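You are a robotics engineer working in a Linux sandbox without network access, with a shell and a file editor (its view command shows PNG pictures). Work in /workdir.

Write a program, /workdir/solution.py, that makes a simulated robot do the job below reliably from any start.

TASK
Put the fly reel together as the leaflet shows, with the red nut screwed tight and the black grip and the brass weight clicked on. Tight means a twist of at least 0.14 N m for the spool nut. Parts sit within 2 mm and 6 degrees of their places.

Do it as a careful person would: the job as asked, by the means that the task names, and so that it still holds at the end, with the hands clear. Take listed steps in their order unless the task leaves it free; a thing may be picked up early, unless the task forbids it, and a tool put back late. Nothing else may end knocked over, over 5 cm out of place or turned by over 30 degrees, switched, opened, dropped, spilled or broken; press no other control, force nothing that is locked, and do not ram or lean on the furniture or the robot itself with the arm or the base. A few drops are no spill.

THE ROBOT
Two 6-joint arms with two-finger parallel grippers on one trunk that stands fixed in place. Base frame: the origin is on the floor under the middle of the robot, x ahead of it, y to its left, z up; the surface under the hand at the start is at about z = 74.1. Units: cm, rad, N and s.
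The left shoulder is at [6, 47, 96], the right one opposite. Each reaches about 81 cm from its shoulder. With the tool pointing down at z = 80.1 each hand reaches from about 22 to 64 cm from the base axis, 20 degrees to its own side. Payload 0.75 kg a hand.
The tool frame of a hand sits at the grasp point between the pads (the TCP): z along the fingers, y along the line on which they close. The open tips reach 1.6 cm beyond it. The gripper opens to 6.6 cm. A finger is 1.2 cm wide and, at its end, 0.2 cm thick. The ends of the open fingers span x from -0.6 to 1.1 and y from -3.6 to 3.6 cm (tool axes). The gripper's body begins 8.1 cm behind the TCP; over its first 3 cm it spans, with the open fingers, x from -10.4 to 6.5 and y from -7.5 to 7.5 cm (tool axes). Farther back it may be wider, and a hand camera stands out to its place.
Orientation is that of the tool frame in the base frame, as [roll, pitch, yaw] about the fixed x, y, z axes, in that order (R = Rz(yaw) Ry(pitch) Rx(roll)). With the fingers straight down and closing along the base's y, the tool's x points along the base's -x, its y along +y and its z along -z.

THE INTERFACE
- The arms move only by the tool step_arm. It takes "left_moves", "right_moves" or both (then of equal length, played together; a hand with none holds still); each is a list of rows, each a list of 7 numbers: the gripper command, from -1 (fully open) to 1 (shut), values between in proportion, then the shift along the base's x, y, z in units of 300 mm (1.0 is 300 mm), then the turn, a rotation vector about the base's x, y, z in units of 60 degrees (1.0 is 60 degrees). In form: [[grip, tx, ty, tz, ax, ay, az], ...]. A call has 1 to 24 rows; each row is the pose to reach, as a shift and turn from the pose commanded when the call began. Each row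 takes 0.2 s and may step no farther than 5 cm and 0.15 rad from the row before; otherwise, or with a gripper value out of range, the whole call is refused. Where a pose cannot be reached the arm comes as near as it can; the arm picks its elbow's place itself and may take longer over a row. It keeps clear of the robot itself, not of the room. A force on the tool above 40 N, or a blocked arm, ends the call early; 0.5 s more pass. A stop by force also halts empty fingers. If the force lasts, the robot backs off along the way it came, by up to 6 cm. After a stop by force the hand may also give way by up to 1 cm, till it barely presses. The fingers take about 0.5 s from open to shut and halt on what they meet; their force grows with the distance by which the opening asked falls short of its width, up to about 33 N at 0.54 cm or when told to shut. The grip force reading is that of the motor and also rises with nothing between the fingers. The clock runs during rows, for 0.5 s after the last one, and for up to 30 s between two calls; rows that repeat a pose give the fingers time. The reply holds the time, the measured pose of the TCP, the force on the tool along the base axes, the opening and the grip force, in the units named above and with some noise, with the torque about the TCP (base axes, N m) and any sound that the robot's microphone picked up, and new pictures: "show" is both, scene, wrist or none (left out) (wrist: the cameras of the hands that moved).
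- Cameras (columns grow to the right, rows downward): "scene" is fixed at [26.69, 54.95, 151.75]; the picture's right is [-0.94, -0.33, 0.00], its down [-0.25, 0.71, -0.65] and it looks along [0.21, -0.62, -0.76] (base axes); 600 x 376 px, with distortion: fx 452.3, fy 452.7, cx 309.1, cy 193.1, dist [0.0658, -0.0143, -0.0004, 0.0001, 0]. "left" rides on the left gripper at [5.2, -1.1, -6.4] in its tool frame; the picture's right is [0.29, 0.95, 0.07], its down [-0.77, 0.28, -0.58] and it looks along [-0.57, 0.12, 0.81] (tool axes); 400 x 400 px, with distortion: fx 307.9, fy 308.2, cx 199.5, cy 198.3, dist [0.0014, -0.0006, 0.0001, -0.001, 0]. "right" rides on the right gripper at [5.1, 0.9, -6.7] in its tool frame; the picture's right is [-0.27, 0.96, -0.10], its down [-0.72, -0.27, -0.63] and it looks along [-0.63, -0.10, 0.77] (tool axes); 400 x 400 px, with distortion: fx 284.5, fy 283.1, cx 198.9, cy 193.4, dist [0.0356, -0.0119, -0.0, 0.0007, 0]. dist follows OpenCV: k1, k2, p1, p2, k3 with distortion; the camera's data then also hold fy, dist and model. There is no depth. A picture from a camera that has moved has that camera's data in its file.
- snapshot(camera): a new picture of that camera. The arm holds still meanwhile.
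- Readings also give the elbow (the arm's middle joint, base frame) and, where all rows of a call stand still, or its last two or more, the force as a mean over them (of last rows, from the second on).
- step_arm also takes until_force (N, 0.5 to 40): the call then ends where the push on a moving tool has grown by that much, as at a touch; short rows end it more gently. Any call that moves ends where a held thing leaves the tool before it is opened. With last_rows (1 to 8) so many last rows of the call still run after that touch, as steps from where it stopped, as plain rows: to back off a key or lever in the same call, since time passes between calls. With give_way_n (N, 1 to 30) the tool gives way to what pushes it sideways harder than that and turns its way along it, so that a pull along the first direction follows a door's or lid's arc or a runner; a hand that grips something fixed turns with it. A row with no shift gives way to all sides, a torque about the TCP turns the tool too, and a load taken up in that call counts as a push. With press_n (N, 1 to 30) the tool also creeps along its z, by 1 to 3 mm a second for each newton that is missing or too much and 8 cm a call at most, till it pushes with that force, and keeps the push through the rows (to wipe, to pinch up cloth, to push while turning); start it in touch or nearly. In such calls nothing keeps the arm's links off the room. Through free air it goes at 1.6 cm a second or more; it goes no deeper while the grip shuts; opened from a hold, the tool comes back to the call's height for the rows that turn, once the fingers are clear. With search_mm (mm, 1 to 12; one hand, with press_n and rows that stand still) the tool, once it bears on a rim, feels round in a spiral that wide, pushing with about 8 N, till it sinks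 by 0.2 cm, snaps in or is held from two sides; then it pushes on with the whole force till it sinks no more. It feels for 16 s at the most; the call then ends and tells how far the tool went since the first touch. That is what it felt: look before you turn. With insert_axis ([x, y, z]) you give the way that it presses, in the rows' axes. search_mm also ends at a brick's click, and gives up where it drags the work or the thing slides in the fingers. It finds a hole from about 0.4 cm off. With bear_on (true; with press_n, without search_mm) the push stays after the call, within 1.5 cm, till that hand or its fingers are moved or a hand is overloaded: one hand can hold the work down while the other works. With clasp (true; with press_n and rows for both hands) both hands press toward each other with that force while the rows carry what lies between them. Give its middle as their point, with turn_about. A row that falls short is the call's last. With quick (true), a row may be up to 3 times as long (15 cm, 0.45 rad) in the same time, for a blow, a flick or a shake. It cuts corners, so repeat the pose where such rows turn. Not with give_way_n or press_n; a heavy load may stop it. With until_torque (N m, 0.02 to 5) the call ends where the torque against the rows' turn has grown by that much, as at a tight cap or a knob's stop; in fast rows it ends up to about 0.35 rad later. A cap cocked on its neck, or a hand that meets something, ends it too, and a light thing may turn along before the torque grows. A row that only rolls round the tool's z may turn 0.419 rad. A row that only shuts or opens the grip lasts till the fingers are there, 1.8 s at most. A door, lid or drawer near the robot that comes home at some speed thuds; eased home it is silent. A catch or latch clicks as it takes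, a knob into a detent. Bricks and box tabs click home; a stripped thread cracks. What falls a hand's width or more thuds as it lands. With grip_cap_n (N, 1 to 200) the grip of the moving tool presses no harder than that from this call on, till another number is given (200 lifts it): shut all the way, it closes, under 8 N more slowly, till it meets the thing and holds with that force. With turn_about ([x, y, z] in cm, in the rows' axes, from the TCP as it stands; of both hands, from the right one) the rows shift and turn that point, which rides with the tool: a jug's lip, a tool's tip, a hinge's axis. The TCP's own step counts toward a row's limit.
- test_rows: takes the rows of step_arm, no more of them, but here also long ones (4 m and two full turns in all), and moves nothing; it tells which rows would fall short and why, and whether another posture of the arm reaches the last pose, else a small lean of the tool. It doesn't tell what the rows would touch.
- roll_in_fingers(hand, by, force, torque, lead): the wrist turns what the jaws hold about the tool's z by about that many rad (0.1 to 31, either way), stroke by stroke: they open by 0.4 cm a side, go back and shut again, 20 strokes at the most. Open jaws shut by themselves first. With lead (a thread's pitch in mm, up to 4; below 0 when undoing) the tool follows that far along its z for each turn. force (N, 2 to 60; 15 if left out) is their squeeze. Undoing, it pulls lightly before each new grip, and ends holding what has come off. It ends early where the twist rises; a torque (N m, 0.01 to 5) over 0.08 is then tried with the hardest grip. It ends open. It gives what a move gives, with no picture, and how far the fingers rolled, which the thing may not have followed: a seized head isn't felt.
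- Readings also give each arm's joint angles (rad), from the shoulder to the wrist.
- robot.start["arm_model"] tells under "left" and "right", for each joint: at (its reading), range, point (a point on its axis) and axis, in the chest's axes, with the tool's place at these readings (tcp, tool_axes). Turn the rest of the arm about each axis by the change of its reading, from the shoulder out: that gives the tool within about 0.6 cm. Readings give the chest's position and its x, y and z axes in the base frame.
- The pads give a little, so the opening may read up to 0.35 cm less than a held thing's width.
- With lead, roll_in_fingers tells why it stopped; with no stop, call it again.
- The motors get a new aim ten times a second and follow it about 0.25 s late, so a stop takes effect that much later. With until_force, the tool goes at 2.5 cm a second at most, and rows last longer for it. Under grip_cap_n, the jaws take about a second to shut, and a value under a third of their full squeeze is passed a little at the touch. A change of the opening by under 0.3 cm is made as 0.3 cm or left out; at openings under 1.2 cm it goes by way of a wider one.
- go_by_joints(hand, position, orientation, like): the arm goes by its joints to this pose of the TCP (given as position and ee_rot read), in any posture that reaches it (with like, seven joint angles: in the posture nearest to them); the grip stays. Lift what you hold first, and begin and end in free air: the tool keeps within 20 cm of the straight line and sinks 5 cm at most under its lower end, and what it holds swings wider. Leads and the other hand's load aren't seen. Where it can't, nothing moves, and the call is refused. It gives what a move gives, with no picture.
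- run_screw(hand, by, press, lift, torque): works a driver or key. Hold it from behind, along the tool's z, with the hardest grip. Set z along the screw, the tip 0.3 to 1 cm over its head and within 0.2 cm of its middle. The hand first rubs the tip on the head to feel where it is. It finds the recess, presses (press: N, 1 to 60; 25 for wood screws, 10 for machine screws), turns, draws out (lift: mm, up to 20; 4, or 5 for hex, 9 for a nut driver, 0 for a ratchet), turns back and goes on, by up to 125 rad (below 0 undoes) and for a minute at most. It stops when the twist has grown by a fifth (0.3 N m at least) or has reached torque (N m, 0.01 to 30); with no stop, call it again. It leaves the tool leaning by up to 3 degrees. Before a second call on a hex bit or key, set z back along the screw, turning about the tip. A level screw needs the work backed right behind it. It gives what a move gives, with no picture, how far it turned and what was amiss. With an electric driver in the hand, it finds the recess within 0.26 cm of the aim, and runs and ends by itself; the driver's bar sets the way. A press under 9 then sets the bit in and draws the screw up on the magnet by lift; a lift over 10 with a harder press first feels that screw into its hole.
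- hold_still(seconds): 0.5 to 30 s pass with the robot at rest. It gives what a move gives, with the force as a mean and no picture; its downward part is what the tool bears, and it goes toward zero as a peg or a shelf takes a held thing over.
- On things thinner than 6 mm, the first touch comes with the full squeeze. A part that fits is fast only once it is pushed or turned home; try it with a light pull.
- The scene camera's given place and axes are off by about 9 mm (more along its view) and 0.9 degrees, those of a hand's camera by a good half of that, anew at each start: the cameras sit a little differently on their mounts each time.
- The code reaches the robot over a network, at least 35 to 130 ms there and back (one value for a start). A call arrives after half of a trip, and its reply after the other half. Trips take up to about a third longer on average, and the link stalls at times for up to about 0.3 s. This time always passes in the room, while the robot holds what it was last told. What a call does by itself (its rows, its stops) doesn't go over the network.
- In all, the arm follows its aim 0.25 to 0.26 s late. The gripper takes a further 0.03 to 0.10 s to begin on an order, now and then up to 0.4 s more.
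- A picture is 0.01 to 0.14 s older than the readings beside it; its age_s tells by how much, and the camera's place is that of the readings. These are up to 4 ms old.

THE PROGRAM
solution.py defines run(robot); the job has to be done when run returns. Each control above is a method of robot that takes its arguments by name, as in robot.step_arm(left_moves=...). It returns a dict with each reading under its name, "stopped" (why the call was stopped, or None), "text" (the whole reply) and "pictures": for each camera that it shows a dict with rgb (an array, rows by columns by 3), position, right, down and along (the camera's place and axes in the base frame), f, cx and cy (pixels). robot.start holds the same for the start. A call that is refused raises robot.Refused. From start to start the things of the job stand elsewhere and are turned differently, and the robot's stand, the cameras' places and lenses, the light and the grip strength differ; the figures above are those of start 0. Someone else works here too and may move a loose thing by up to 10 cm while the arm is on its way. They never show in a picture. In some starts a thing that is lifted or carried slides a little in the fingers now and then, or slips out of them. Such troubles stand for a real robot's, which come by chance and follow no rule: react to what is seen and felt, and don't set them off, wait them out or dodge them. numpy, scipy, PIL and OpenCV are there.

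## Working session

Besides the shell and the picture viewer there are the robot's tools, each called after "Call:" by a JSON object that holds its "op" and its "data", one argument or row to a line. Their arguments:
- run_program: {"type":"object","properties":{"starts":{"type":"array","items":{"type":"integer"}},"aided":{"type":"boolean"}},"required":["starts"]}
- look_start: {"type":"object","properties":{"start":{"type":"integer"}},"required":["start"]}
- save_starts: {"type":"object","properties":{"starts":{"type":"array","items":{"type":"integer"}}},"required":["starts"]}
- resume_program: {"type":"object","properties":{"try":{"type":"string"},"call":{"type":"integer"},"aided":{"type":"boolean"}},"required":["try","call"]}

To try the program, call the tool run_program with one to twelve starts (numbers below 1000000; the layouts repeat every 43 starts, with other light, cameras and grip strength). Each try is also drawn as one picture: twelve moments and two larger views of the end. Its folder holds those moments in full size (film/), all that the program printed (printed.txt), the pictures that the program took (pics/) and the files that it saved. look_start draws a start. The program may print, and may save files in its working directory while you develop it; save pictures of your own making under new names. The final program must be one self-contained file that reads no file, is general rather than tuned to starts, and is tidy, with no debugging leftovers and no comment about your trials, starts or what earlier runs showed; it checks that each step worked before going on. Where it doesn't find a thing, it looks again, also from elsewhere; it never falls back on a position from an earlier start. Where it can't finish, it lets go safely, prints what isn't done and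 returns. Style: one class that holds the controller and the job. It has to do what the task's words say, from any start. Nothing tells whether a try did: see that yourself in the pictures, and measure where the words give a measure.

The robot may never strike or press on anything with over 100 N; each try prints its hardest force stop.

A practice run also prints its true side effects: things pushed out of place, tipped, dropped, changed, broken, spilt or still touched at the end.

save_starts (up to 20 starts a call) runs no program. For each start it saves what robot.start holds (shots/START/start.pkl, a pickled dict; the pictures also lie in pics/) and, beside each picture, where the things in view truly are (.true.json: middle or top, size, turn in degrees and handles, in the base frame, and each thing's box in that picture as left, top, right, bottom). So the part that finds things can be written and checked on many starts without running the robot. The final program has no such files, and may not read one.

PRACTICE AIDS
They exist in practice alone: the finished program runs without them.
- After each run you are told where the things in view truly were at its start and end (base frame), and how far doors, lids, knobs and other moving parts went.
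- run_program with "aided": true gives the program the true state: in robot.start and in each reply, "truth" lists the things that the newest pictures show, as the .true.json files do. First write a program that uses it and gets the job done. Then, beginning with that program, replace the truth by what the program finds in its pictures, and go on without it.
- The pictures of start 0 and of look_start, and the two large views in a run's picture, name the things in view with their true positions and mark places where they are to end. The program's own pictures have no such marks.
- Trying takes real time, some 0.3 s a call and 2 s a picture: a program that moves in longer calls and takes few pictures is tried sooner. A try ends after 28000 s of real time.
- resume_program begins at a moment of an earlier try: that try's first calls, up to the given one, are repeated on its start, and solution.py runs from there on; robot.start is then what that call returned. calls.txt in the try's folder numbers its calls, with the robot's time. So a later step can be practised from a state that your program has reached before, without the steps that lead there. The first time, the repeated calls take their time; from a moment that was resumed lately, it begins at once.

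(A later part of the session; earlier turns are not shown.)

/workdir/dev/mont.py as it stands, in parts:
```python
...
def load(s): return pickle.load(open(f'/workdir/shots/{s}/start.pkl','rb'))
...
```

View /workdir/v/sc_a.png

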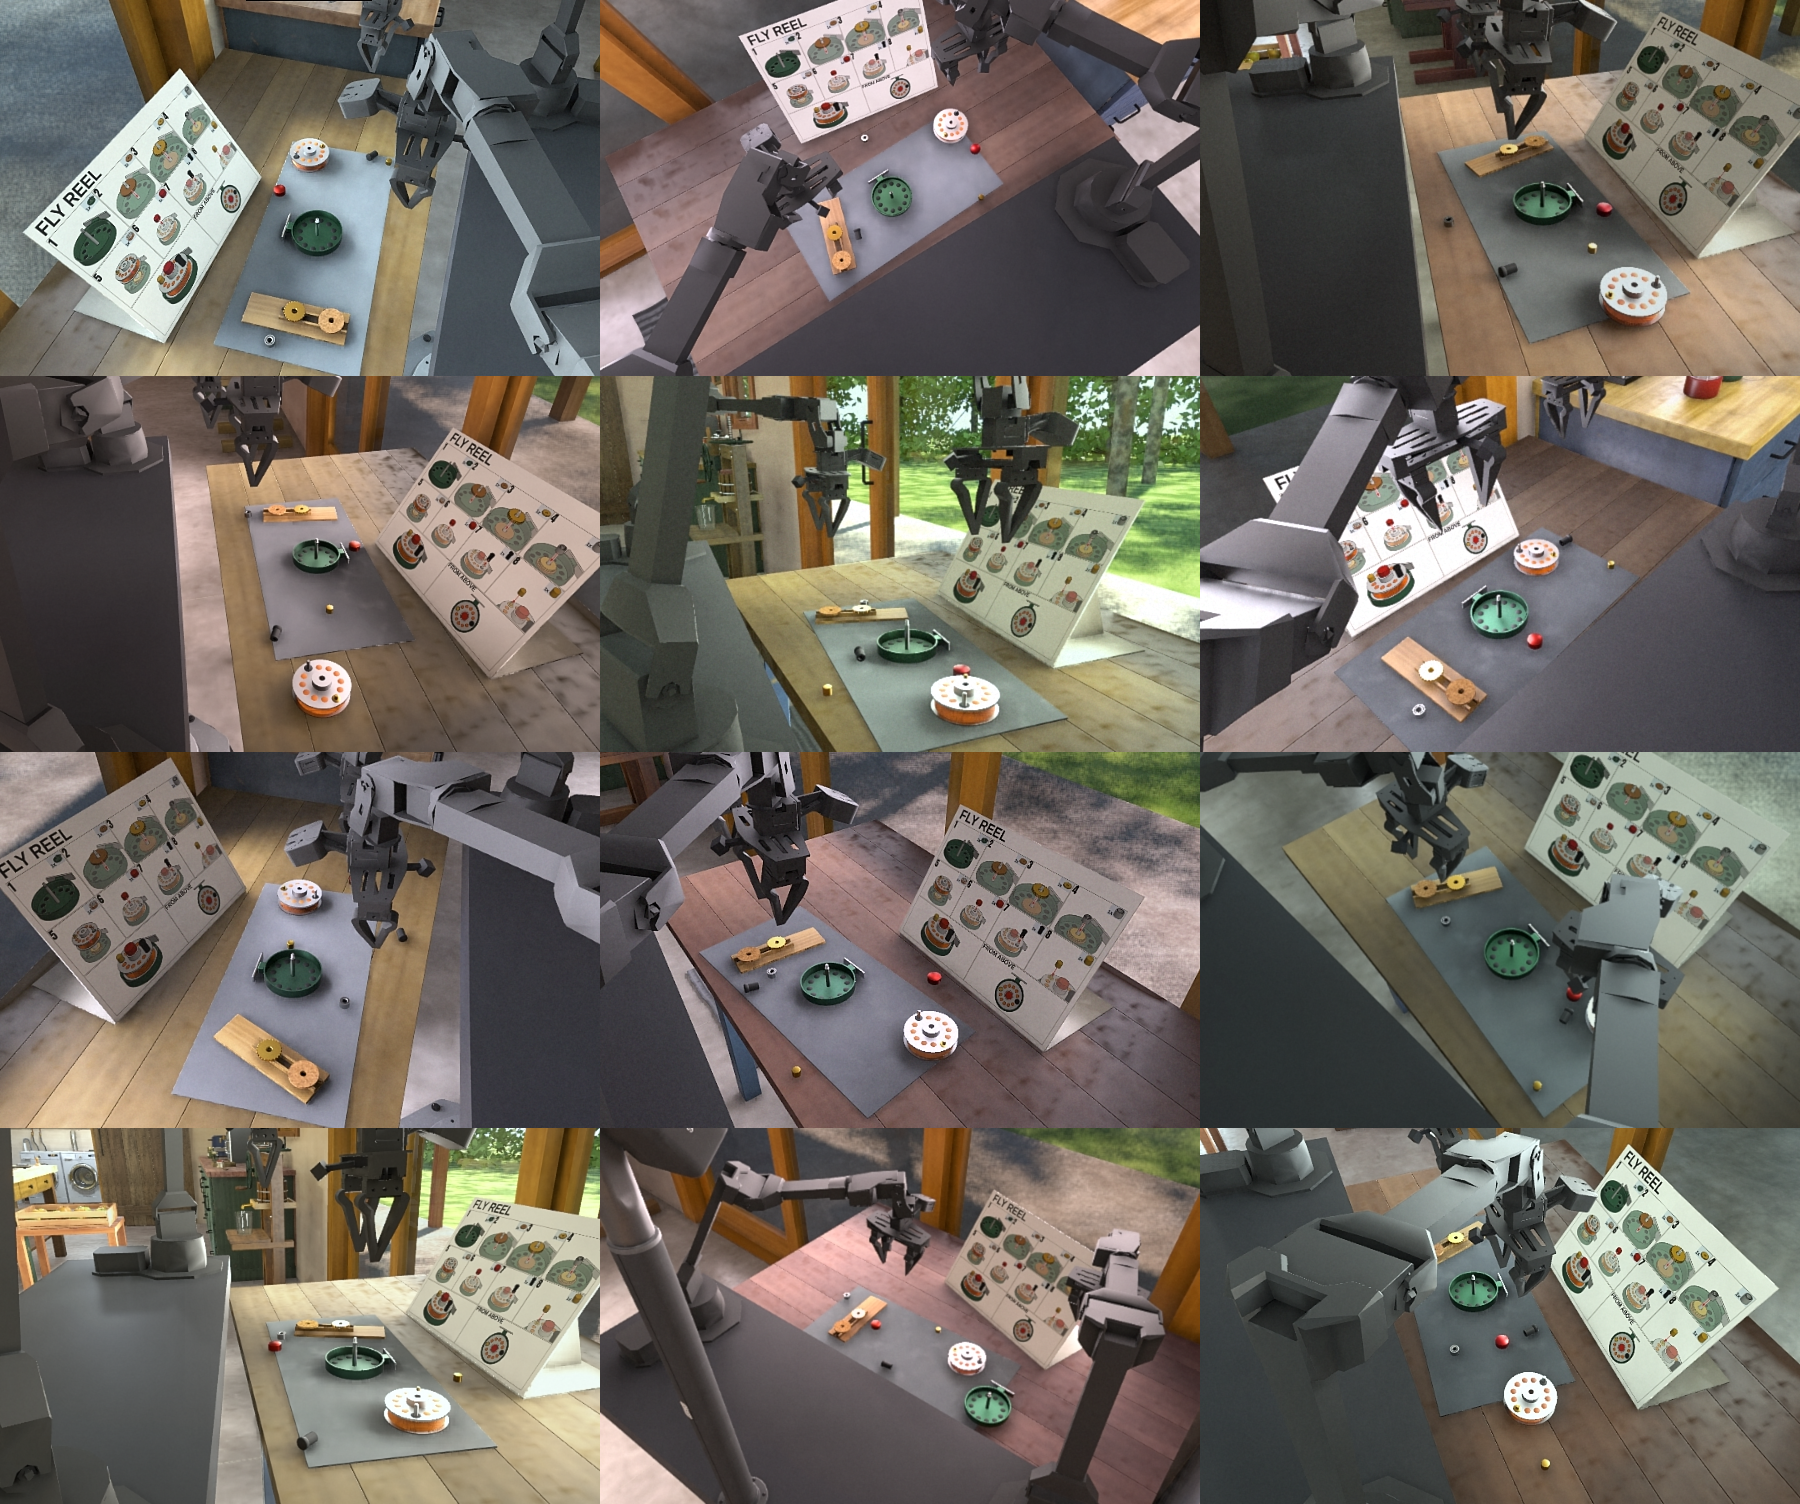

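View /workdir/v/l_a.png

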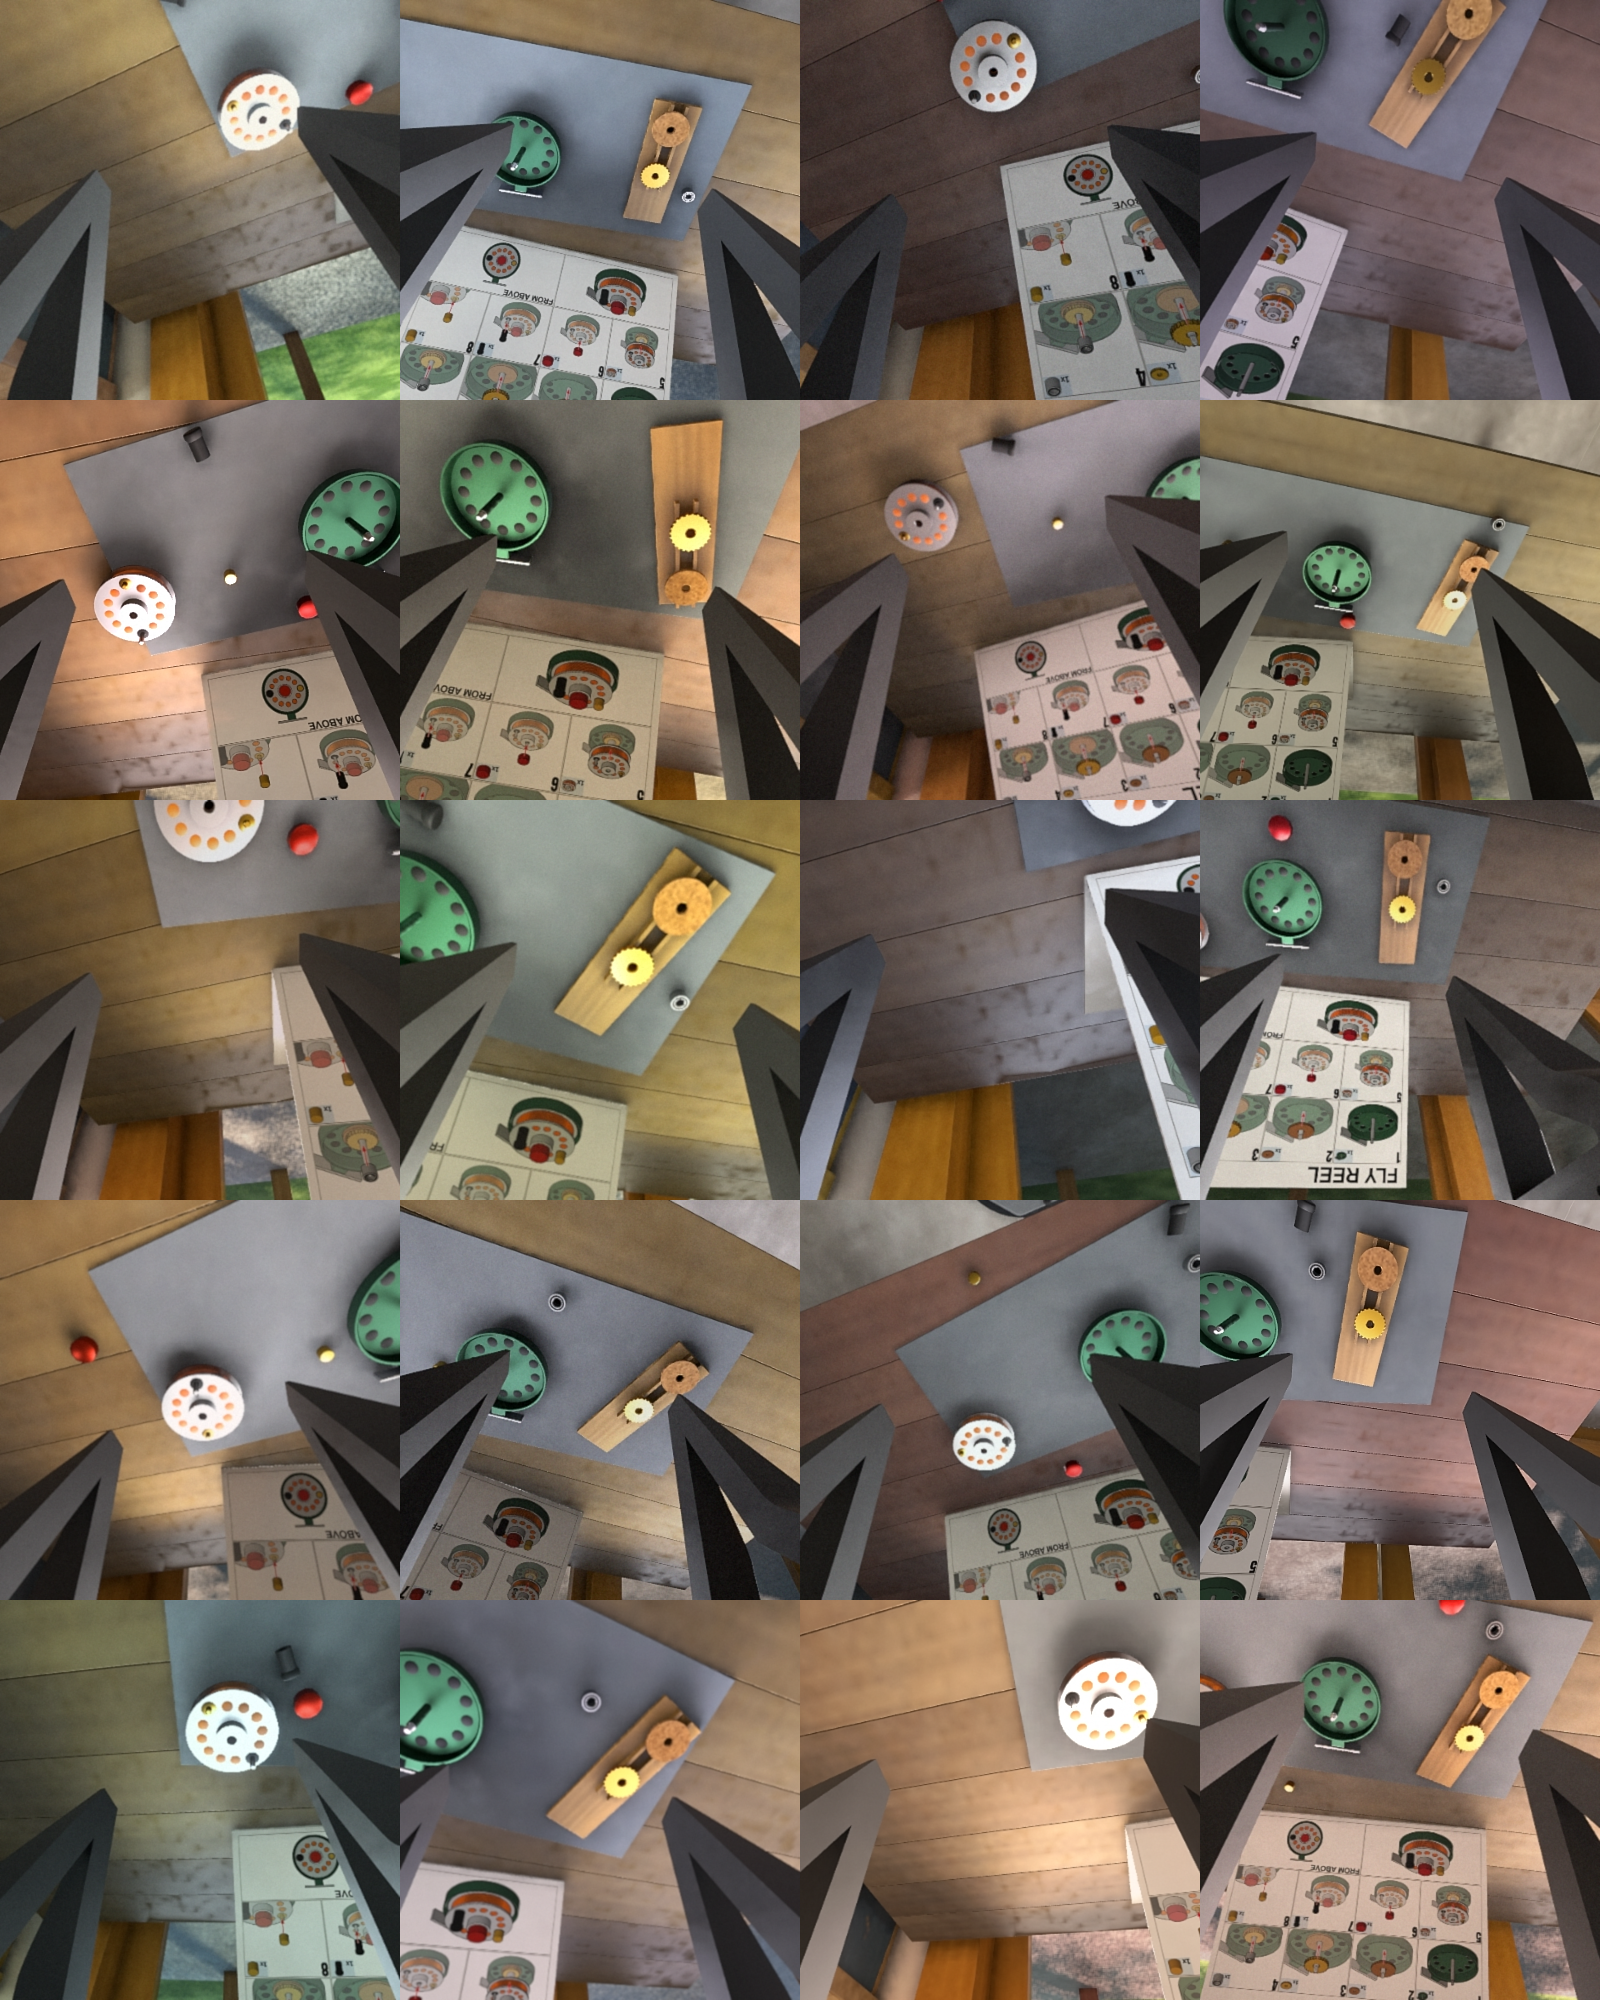

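```bash
cd /workdir; python3 - <<'E'
import json,glob,pickle,numpy as np
from scipy.spatial.transform import Rotation as Ro
np.set_printoptions(precision=2,suppress=True,linewidth=200)
for s in range(0,40):
    d=pickle.load(open(f'shots/{s}/start.pkl','rb'))
    o=''
    for h in('left','right'):
        R=Ro.from_euler('xyz',d[h+'_ee_rot']).as_matrix();p=d['pictures'][h]
        o+=f"{R.T@(p['position']-d[h+'_position'])} {R.T@p['along']} {R.T@p['right']} f{p['f']:.0f} | "
    if s<16:print(s,o,d['pictures']['scene']['position'],d['pictures']['scene']['f'],d['arm_model']['left']['point'][1])
for s in (1,2,4,5,10,28):
    T={}
    for f in glob.glob(f'/workdir/shots/{s}/pics/*.true.json'):
        for t in json.load(open(f))['things']: T[t['name']]=t
    for n in sorted(T): print(s,n,T[n]['size'],T[n]['foot_top_z'],end='; ')
    print(T['fly reel leaflet'])
E
cat > solution.py <<'E'
import numpy as np, pickle, os, time
from scipy.spatial.transform import Rotation as Ro
DOWN=np.diag([-1.,1,-1])
class B:
    def __init__(s,robot):
        s.r=robot; s.last=robot.start; s.log=[robot.start]
        s.cmd={h:[np.array(robot.start[h+'_position'],float),Ro.from_euler('xyz',robot.start[h+'_ee_rot']).as_matrix()] for h in('left','right')}
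        s.g={'left':-1,'right':-1}
        s.cam={}
        for h in s.cmd:
            p=robot.start['pictures'][h];P,R=s.cmd[h]
            s.cam[h]=(R.T@(p['position']-P),R.T@np.array([p['right'],p['down'],p['along']]).T)
    def go(s,h,p,R=None,g=None,show=None,**k):
        p0,R0=s.cmd[h]
        if R is None:R=R0
        if g is not None:s.g[h]=g
        d=np.array(p)-p0; w=Ro.from_matrix(R@R0.T).as_rotvec()
        n=int(max(np.linalg.norm(d)/3.5,np.linalg.norm(w)/.14))+1
        if n>24:
            s.go(h,p0+d/2,Ro.from_rotvec(w/2).as_matrix()@R0); return s.go(h,p,R,g,show,**k)
        rows=[[s.g[h],*(d*i/n/30),*(w*i/n/(np.pi/3))] for i in range(1,n+1)]
        if show:k['show']=show
        t=time.time()
        o=s.r.step_arm(**{h+'_moves':rows},**k)
        s.cmd[h]=[np.array(p,float),R]; s.last=o; o['cmd']=(h,np.array(p),R); s.log.append(o)
        print(h,np.round(p,2),'err',np.round(np.array(o[h+'_position'])-p,2),np.round(Ro.from_matrix(Ro.from_euler('xyz',o[h+'_ee_rot']).as_matrix()@R.T).as_rotvec(degrees=True),2),o['stopped'],o[h+'_contact_force'],o['time_s'],round(time.time()-t,1))
        return o
    def look(s,h,pt,dist,R):
        c,Rc=s.cam[h]
        a=R@Rc[:,2]
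        up=-R@Rc[:,1]
        v=a+0.3*up; v/=np.linalg.norm(v)
        return s.go(h,np.array(pt)-v*dist-R@c,R,show='wrist')
def rot(ax,deg): return Ro.from_euler(ax,deg,degrees=True).as_matrix()
def run(robot):
    b=B(robot)
    T={t['name']:t for t in robot.start['truth']}
    print(robot.start['truth'])
    try:
        L=np.array(T['fly reel leaflet']['centre'])
        for dy in (10,0,-10):
            for dz in(5,-4):
                o=b.look('left',L+[dz*.4,dy,dz],25,rot('y',-45)@DOWN)
        print(o['text']); print(o.keys())
        b.go('left',[40,15,95],DOWN)
        for n in('reel frame','cork washer','click gear','ball bearing'):
            c=np.array(T[n]['centre'])
            b.go('left',c+[0,0,12],DOWN)
            b.look('left',c,17 if n=='reel frame' else 13,DOWN)
            b.look('left',c,17 if n=='reel frame' else 13,rot('y',-35)@DOWN)
            b.go('left',c+[0,0,12],DOWN)
        b.go('left',[35,30,95],DOWN)
        for n in('line spool','spool nut','crank grip','counterweight'):
            c=np.array(T[n]['centre'])
            b.go('right',c+[0,0,12],DOWN)
            b.look('right',c,16 if n=='line spool' else 13,DOWN)
            for yaw in((-30,30,90) if n in('line spool','crank grip') else (30,)):
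                b.look('right',c,16 if n=='line spool' else 13,rot('z',yaw)@rot('y',-35)@DOWN)
            b.go('right',c+[0,0,12],DOWN)
    finally:
        pickle.dump(b.log,open('log.pkl','wb'))
E
```

```text
0 [ 5.27 -1.15 -6.41] [-0.57  0.12  0.81] [0.29 0.95 0.07] f308 | [ 5.15  0.77 -6.59] [-0.63 -0.1   0.77] [-0.27  0.96 -0.1 ] f284 |  [ 26.69  54.95 151.75] 452.3 [6.0, 47.0, 0.0]
1 [ 4.73 -1.28 -6.59] [-0.53  0.12  0.84] [0.24 0.97 0.02] f269 | [ 5.56  1.59 -6.62] [-0.53 -0.19  0.83] [-0.33  0.94 -0.  ] f313 |  [ 11.96   0.86 166.26] 356.9 [6.0, 47.0, 0.0]
2 [ 5.38 -1.87 -6.56] [-0.61  0.11  0.78] [0.23 0.97 0.04] f332 | [ 5.36  0.71 -6.35] [-0.56 -0.08  0.82] [-0.14  0.99 -0.  ] f332 |  [ 19.39 -69.58 131.18] 503.2 [6.0, 47.0, 0.0]
3 [ 4.95 -0.91 -6.66] [-0.59  0.13  0.8 ] [ 0.21  0.98 -0.  ] f287 | [ 4.93  1.32 -6.25] [-0.61 -0.16  0.77] [-0.27  0.96 -0.01] f299 |  [ 22.82 -74.07 135.81] 448.6 [6.0, 47.0, 0.0]
4 [ 5.26 -1.89 -6.51] [-0.58  0.1   0.81] [0.24 0.97 0.05] f313 | [ 5.4   1.42 -6.46] [-0.59 -0.11  0.8 ] [-0.19  0.98 -0.01] f300 |  [  9.35 -82.53 111.33] 503.2 [6.0, 47.0, 0.0]
5 [ 5.59 -0.87 -6.5 ] [-0.61  0.22  0.76] [ 0.21  0.97 -0.11] f273 | [ 4.85  1.13 -6.28] [-0.59 -0.12  0.8 ] [-0.2   0.98  0.01] f298 |  [-10.15  31.36 139.24] 471.6 [6.0, 47.0, 0.0]
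6 [ 5.58 -1.24 -6.87] [-0.59  0.21  0.78] [ 0.31  0.95 -0.03] f276 | [ 5.4   1.74 -6.51] [-0.5  -0.16  0.85] [-0.3   0.95  0.  ] f270 |  [ 31.95  63.25 141.79] 499.6 [6.0, 47.0, 0.0]
7 [ 5.06 -1.26 -6.72] [-0.51  0.2   0.84] [ 0.26  0.96 -0.08] f275 | [ 4.74  1.16 -6.61] [-0.51 -0.15  0.85] [-0.25  0.97  0.01] f301 |  [ 15.13 -73.09 142.65] 518.5 [6.0, 47.0, 0.0]
8 [ 5.49 -1.33 -6.8 ] [-0.53  0.2   0.83] [ 0.22  0.97 -0.09] f335 | [ 5.48  1.93 -6.74] [-0.58 -0.19  0.79] [-0.3   0.95  0.02] f310 |  [  7.58 -39.68 155.61] 469.0 [6.0, 47.0, 0.0]
9 [ 4.55 -1.47 -6.57] [-0.62  0.12  0.77] [0.2  0.98 0.02] f322 | [ 4.98  0.62 -6.43] [-0.58 -0.13  0.81] [-0.17  0.98  0.04] f324 |  [ 21.81 -77.01 113.71] 498.2 [6.0, 47.0, 0.0]
10 [ 5.04 -0.68 -6.4 ] [-0.5   0.17  0.85] [ 0.2   0.98 -0.07] f316 | [ 5.05  0.87 -6.53] [-0.62 -0.23  0.75] [-0.36  0.93 -0.01] f298 |  [-39.9  -49.67 171.46] 503.2 [6.0, 47.0, 0.0]
11 [ 4.66 -1.62 -6.42] [-0.58  0.22  0.78] [ 0.26  0.96 -0.08] f282 | [ 5.35  1.68 -6.43] [-0.56 -0.19  0.81] [-0.28  0.96  0.03] f292 |  [ 13.42 -65.04 146.99] 461.1 [6.0, 47.0, 0.0]
12 [ 4.6  -0.75 -6.27] [-0.62  0.1   0.78] [0.19 0.98 0.03] f296 | [ 4.75  1.12 -6.7 ] [-0.59 -0.2   0.78] [-0.31  0.95  0.  ] f343 |  [ 34.   -84.05 132.29] 481.5 [6.0, 47.0, 0.0]
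13 [ 5.2  -0.78 -6.29] [-0.61  0.19  0.77] [ 0.25  0.97 -0.04] f288 | [ 5.21  0.7  -6.76] [-0.6  -0.15  0.79] [-0.24  0.97  0.  ] f332 |  [ 24.13  82.1  169.12] 513.3 [6.0, 47.0, 0.0]
14 [ 5.58 -1.57 -6.8 ] [-0.62  0.13  0.77] [ 0.19  0.98 -0.01] f339 | [ 4.6   1.45 -6.4 ] [-0.6  -0.14  0.79] [-0.29  0.95 -0.06] f297 |  [ 16.14  62.94 148.09] 499.9 [6.0, 47.0, 0.0]
15 [ 5.38 -1.61 -6.57] [-0.63  0.14  0.76] [ 0.22  0.98 -0.  ] f324 | [ 4.57  1.05 -6.38] [-0.53 -0.17  0.83] [-0.2   0.98  0.07] f291 |  [ 28.52 -69.61 140.22] 485.5 [6.0, 47.0, 0.0]
1 ball bearing [1.8, 1.7, 1.2] [73.2, 74.4]; 1 click gear [3.7, 3.5, 0.5] [75.0, 75.5]; 1 cork washer [4.6, 4.4, 0.4] [75.0, 75.4]; 1 counterweight [1.4, 1.4, 1.2] [73.5, 74.7]; 1 crank grip [1.8, 1.8, 2.7] [73.4, 75.3]; 1 fly reel leaflet [42.0, 19.3, 26.5] [73.2, 99.7]; 1 line spool [9.4, 9.4, 4.2] [73.5, 77.7]; 1 reel frame [10.6, 12.1, 5.8] [73.5, 79.3]; 1 rubber work mat [54.0, 26.0, 0.3] [73.2, 73.5]; 1 spool nut [2.7, 2.7, 1.4] [73.5, 74.9]; 1 washer rest [6.0, 19.0, 1.5] [73.5, 75.0]; {'name': 'fly reel leaflet', 'centre': [68.3, -15.0, 86.5], 'size': [42.0, 19.3, 26.5], 'yaw': -96.0, 'tilt': 0, 'foot_top_z': [73.2, 99.7], 'box': [-8, 208, 148, 403]}
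2 ball bearing [1.8, 1.7, 1.2] [73.1, 74.3]; 2 click gear [3.7, 3.5, 0.5] [74.9, 75.4]; 2 cork washer [4.6, 4.4, 0.4] [74.9, 75.3]; 2 counterweight [1.4, 1.4, 1.2] [73.4, 74.6]; 2 crank grip [1.8, 1.8, 2.7] [73.3, 75.2]; 2 fly reel leaflet [42.0, 19.3, 26.5] [73.1, 99.6]; 2 line spool [9.4, 9.4, 4.2] [73.4, 77.6]; 2 reel frame [10.6, 12.1, 5.8] [73.4, 79.2]; 2 rubber work mat [54.0, 26.0, 0.3] [73.1, 73.4]; 2 spool nut [2.7, 2.7, 1.4] [73.4, 74.8]; 2 washer rest [6.0, 19.0, 1.5] [73.4, 74.9]; {'name': 'fly reel leaflet', 'centre': [69.2, 3.9, 86.4], 'size': [42.0, 19.3, 26.5], 'yaw': -84.0, 'tilt': 0, 'foot_top_z': [73.1, 99.6], 'box': [-3, 222, 264, 410]}
4 ball bearing [1.8, 1.7, 1.2] [74.6, 75.8]; 4 click gear [3.7, 3.5, 0.5] [76.1, 76.6]; 4 cork washer [4.6, 4.4, 0.4] [76.1, 76.5]; 4 counterweight [1.4, 1.4, 1.2] [74.3, 75.5]; 4 crank grip [1.8, 1.8, 2.7] [74.4, 76.4]; 4 fly reel leaflet [42.0, 19.3, 26.5] [74.3, 100.8]; 4 line spool [9.4, 9.4, 4.2] [74.6, 78.8]; 4 reel frame [10.6, 12.1, 5.8] [74.6, 80.4]; 4 rubber work mat [54.0, 26.0, 0.3] [74.3, 74.6]; 4 spool nut [2.7, 2.7, 1.4] [74.6, 76.0]; 4 washer rest [6.0, 19.0, 1.5] [74.6, 76.1]; {'name': 'fly reel leaflet', 'centre': [73.6, -5.5, 87.5], 'size': [42.0, 19.3, 26.5], 'yaw': -92.0, 'tilt': 0, 'foot_top_z': [74.3, 100.8], 'box': [1, 269, 228, 406]}
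5 ball bearing [1.8, 1.7, 1.2] [74.6, 75.8]; 5 click gear [3.7, 3.5, 0.5] [76.1, 76.6]; 5 cork washer [4.6, 4.4, 0.4] [76.1, 76.5]; 5 counterweight [1.4, 1.4, 1.2] [74.6, 75.8]; 5 crank grip [1.8, 1.8, 2.7] [74.5, 76.4]; 5 fly reel leaflet [42.0, 19.3, 26.5] [74.3, 100.8]; 5 line spool [9.4, 9.4, 4.2] [74.6, 78.8]; 5 reel frame [10.6, 12.1, 5.8] [74.6, 80.4]; 5 rubber work mat [54.0, 26.0, 0.3] [74.3, 74.6]; 5 spool nut [2.7, 2.7, 1.4] [74.6, 76.0]; 5 washer rest [6.0, 19.0, 1.5] [74.6, 76.1]; {'name': 'fly reel leaflet', 'centre': [60.5, -7.9, 87.6], 'size': [42.0, 19.3, 26.5], 'yaw': -91.0, 'tilt': 0, 'foot_top_z': [74.3, 100.8], 'box': [-7, 175, 210, 389]}
10 ball bearing [1.8, 1.7, 1.2] [74.6, 75.8]; 10 click gear [3.7, 3.5, 0.5] [76.1, 76.6]; 10 cork washer [4.6, 4.4, 0.4] [76.1, 76.5]; 10 counterweight [1.4, 1.4, 1.2] [74.6, 75.8]; 10 crank grip [1.8, 1.8, 2.7] [74.4, 76.4]; 10 fly reel leaflet [42.0, 19.3, 26.5] [74.3, 100.8]; 10 line spool [9.4, 9.4, 4.2] [74.6, 78.8]; 10 reel frame [10.6, 12.1, 5.8] [74.6, 80.4]; 10 rubber work mat [54.0, 26.0, 0.3] [74.3, 74.6]; 10 spool nut [2.7, 2.7, 1.4] [74.6, 76.0]; 10 washer rest [6.0, 19.0, 1.5] [74.6, 76.1]; {'name': 'fly reel leaflet', 'centre': [66.5, -13.2, 87.5], 'size': [42.0, 19.3, 26.5], 'yaw': -110.0, 'tilt': 0, 'foot_top_z': [74.3, 100.8], 'box': [-20, 240, 160, 413]}
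28 ball bearing [1.8, 1.7, 1.2] [74.9, 76.1]; 28 click gear [3.7, 3.5, 0.5] [75.8, 76.3]; 28 cork washer [4.6, 4.4, 0.4] [75.8, 76.2]; 28 counterweight [1.4, 1.4, 1.2] [74.3, 75.5]; 28 crank grip [1.8, 1.8, 2.7] [74.1, 76.1]; 28 fly reel leaflet [42.0, 19.3, 26.5] [74.0, 100.5]; 28 line spool [9.4, 9.4, 4.2] [74.3, 78.5]; 28 reel frame [10.6, 12.1, 5.8] [74.3, 80.1]; 28 rubber work mat [54.0, 26.0, 0.3] [74.0, 74.3]; 28 spool nut [2.7, 2.7, 1.4] [74.3, 75.7]; 28 washer rest [6.0, 19.0, 1.5] [74.3, 75.8]; {'name': 'fly reel leaflet', 'centre': [65.1, 26.4, 87.3], 'size': [42.0, 19.3, 26.5], 'yaw': -92.0, 'tilt': 0, 'foot_top_z': [74.0, 100.5], 'box': [-5, 155, 363, 411]}
```

Call:
{"op": "run_program", "data": {
  "starts": [4],
  "aided": true
}}

```text
start 4: the program ran to its end; ended at 63 s after 44 calls; force stops 2, the hardest at 54 N; side effects: none; picture: runs/004_start4/film.png
truly, at the start (base frame, cm): reel frame middle [45.2, -10.6, 77.5], turned -94.0 degrees; cork washer middle [37.0, 10.7, 76.3], turned -90.0 degrees; click gear middle [43.2, 8.7, 76.3], turned 75.0 degrees; ball bearing middle [46.1, 14.8, 75.2], turned 66.0 degrees; line spool middle [43.8, -30.6, 76.7], turned -124.0 degrees; spool nut middle [48.4, -22.3, 75.3], turned -151.0 degrees; crank grip middle [35.9, -9.8, 75.4], turned -102.0 degrees; counterweight middle [27.5, -18.4, 74.9], turned 45.0 degrees; washer rest middle [43.2, 8.7, 75.3], turned 72.0 degrees; rubber work mat middle [44.0, -10.5, 74.4], turned -94.0 degrees; fly reel leaflet middle [73.6, -5.5, 87.5], turned -92.0 degrees
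truly, at the end (base frame, cm): reel frame middle [45.2, -10.6, 77.5], turned -94.0 degrees; cork washer middle [37.3, 14.4, 76.3], turned -112.0 degrees; click gear middle [42.0, 10.7, 76.3], turned 53.0 degrees; ball bearing middle [46.0, 14.8, 75.2], turned 66.0 degrees; line spool middle [43.1, -31.6, 76.7], turned -135.0 degrees; spool nut middle [48.4, -22.3, 75.3], turned -151.0 degrees; crank grip middle [36.2, -9.9, 75.4], turned -27.0 degrees; counterweight middle [27.5, -18.4, 74.9], turned 45.0 degrees; rubber work mat middle [44.0, -10.5, 74.4], turned -94.0 degrees; washer rest middle [42.0, 10.8, 75.3], turned 49.0 degrees
3] [-1.4  17.6  -2.31] None [16.6, -1.3, 16.7] 31.6 1.3
left [46.1 14.8 87.2] err [-8.62 10.83 -5.88] [-0.94 19.6  -0.14] None [-10.8, 5.3, 1.5] 33.2 0.8
left [35 30 95] err [-8.21 10.63 -6.1 ] [-1.41 20.4   0.34] None [9.5, -1.6, -3.6] 35.0 0.8
right [ 43.8 -30.6  88.7] err [ 0.06 -0.04  0.74] [ 0.43 -0.57 -0.09] None [3.8, 0.4, 4.5] 36.3 0.7
right [ 43.79 -31.1   85.27] err [-0.15  0.16  0.84] [ 0.49 -0.92 -0.09] None [3.5, 2.3, 4.6] 37.1 1.0
right [ 39.28 -28.57  83.71] err [0.11 0.16 0.8 ] [ 0.68 -0.74 -0.01] None [3.3, 2.1, 3.2] 38.9 1.3
right [ 39.78 -33.5   83.71] err [-0.25  0.77 -0.04] [-0.32  0.86 -9.63] None [9.1, 6.0, -3.7] 41.2 1.6
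right [ 44.3  -35.53  83.71] err [-4.81  2.76 -0.07] [ -0.9    0.71 -68.66] None [7.8, 5.8, -4.2] 42.0 0.8
right [ 43.8 -30.6  88.7] err [-4.31 -2.17 -5.06] [  6.39 -33.51  20.69] None [8.1, 5.2, -4.0] 42.8 0.7
right [ 48.4 -22.3  87.3] err [-4.57 -2.65 -4.43] [  6.54 -34.6   20.98] None [-7.3, -6.6, 3.5] 44.2 0.7
right [ 49.4  -22.97  81.05] err [-4.01 -1.22 -2.19] [  7.62 -37.28  21.74] None [-18.5, -4.9, 27.1] 45.4 1.7
right [ 46.59 -24.12  80.59] err [-1.5  -0.21 -2.28] [  4.22 -13.53   1.28] None [4.9, 6.5, 16.0] 46.6 3.5
right [ 48.4 -22.3  87.3] err [-3.53 -2.8  -8.96] [  5.15 -34.86  20.64] None [-0.1, -1.4, 0.2] 47.9 4.1
right [35.9 -9.8 87.4] err [-3.58 -2.97 -8.82] [  5.93 -34.28  19.78] None [-4.6, -9.3, 4.1] 49.7 2.3
right [ 36.9  -10.47  81.15] err [-4.31 -2.15 -4.66] [  6.53 -35.28  19.42] stopped in row 2 (right hand): the force on the tool passed its limit at 54 N (the readings are from after the stop); the commanded pose is now the measured one [1.0, 2.2, 0.7] 50.8 2.4
right [33.42 -9.14 80.69] err [-2.1  -3.18 -3.94] [ -8.71 -11.45  38.85] None [-1.4, -9.5, 7.5] 52.0 3.2
right [ 34.09 -11.62  80.69] err [-2.14 -1.91 -4.1 ] [  4.88 -13.54  25.26] None [5.2, 8.6, -5.3] 54.0 3.0
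right [ 36.57 -12.28  80.69] err [-4.63 -1.26 -4.1 ] [ 10.96  -9.36 -34.34] None [6.0, 8.8, -5.7] 54.8 1.0
right [35.9 -9.8 87.4] err [-5.13 -1.81 -4.17] [-28.22 -10.53 -21.1 ] None [-8.0, -15.3, 1.7] 57.9 1.6
right [ 27.5 -18.4  86.9] err [-4.84 -1.7  -4.58] [-29.41 -10.41 -21.6 ] None [4.9, 11.2, -4.5] 59.3 0.7
right [ 28.5  -19.07  80.65] err [-5.41 -1.16 -1.4 ] [-27.52 -10.62 -21.71] None [0.6, 3.8, 3.6] 60.3 1.2
right [ 25.69 -20.22  80.19] err [-2.6  -0.01 -0.98] [-26.05  17.95 -58.4 ] None [1.0, 4.0, 4.0] 61.0 0.8
right [ 27.5 -18.4  86.9] err [-2.58 -0.3  -1.41] [-45.41  27.94 -39.65] None [-9.4, -11.8, 2.2] 62.9 0.9
```

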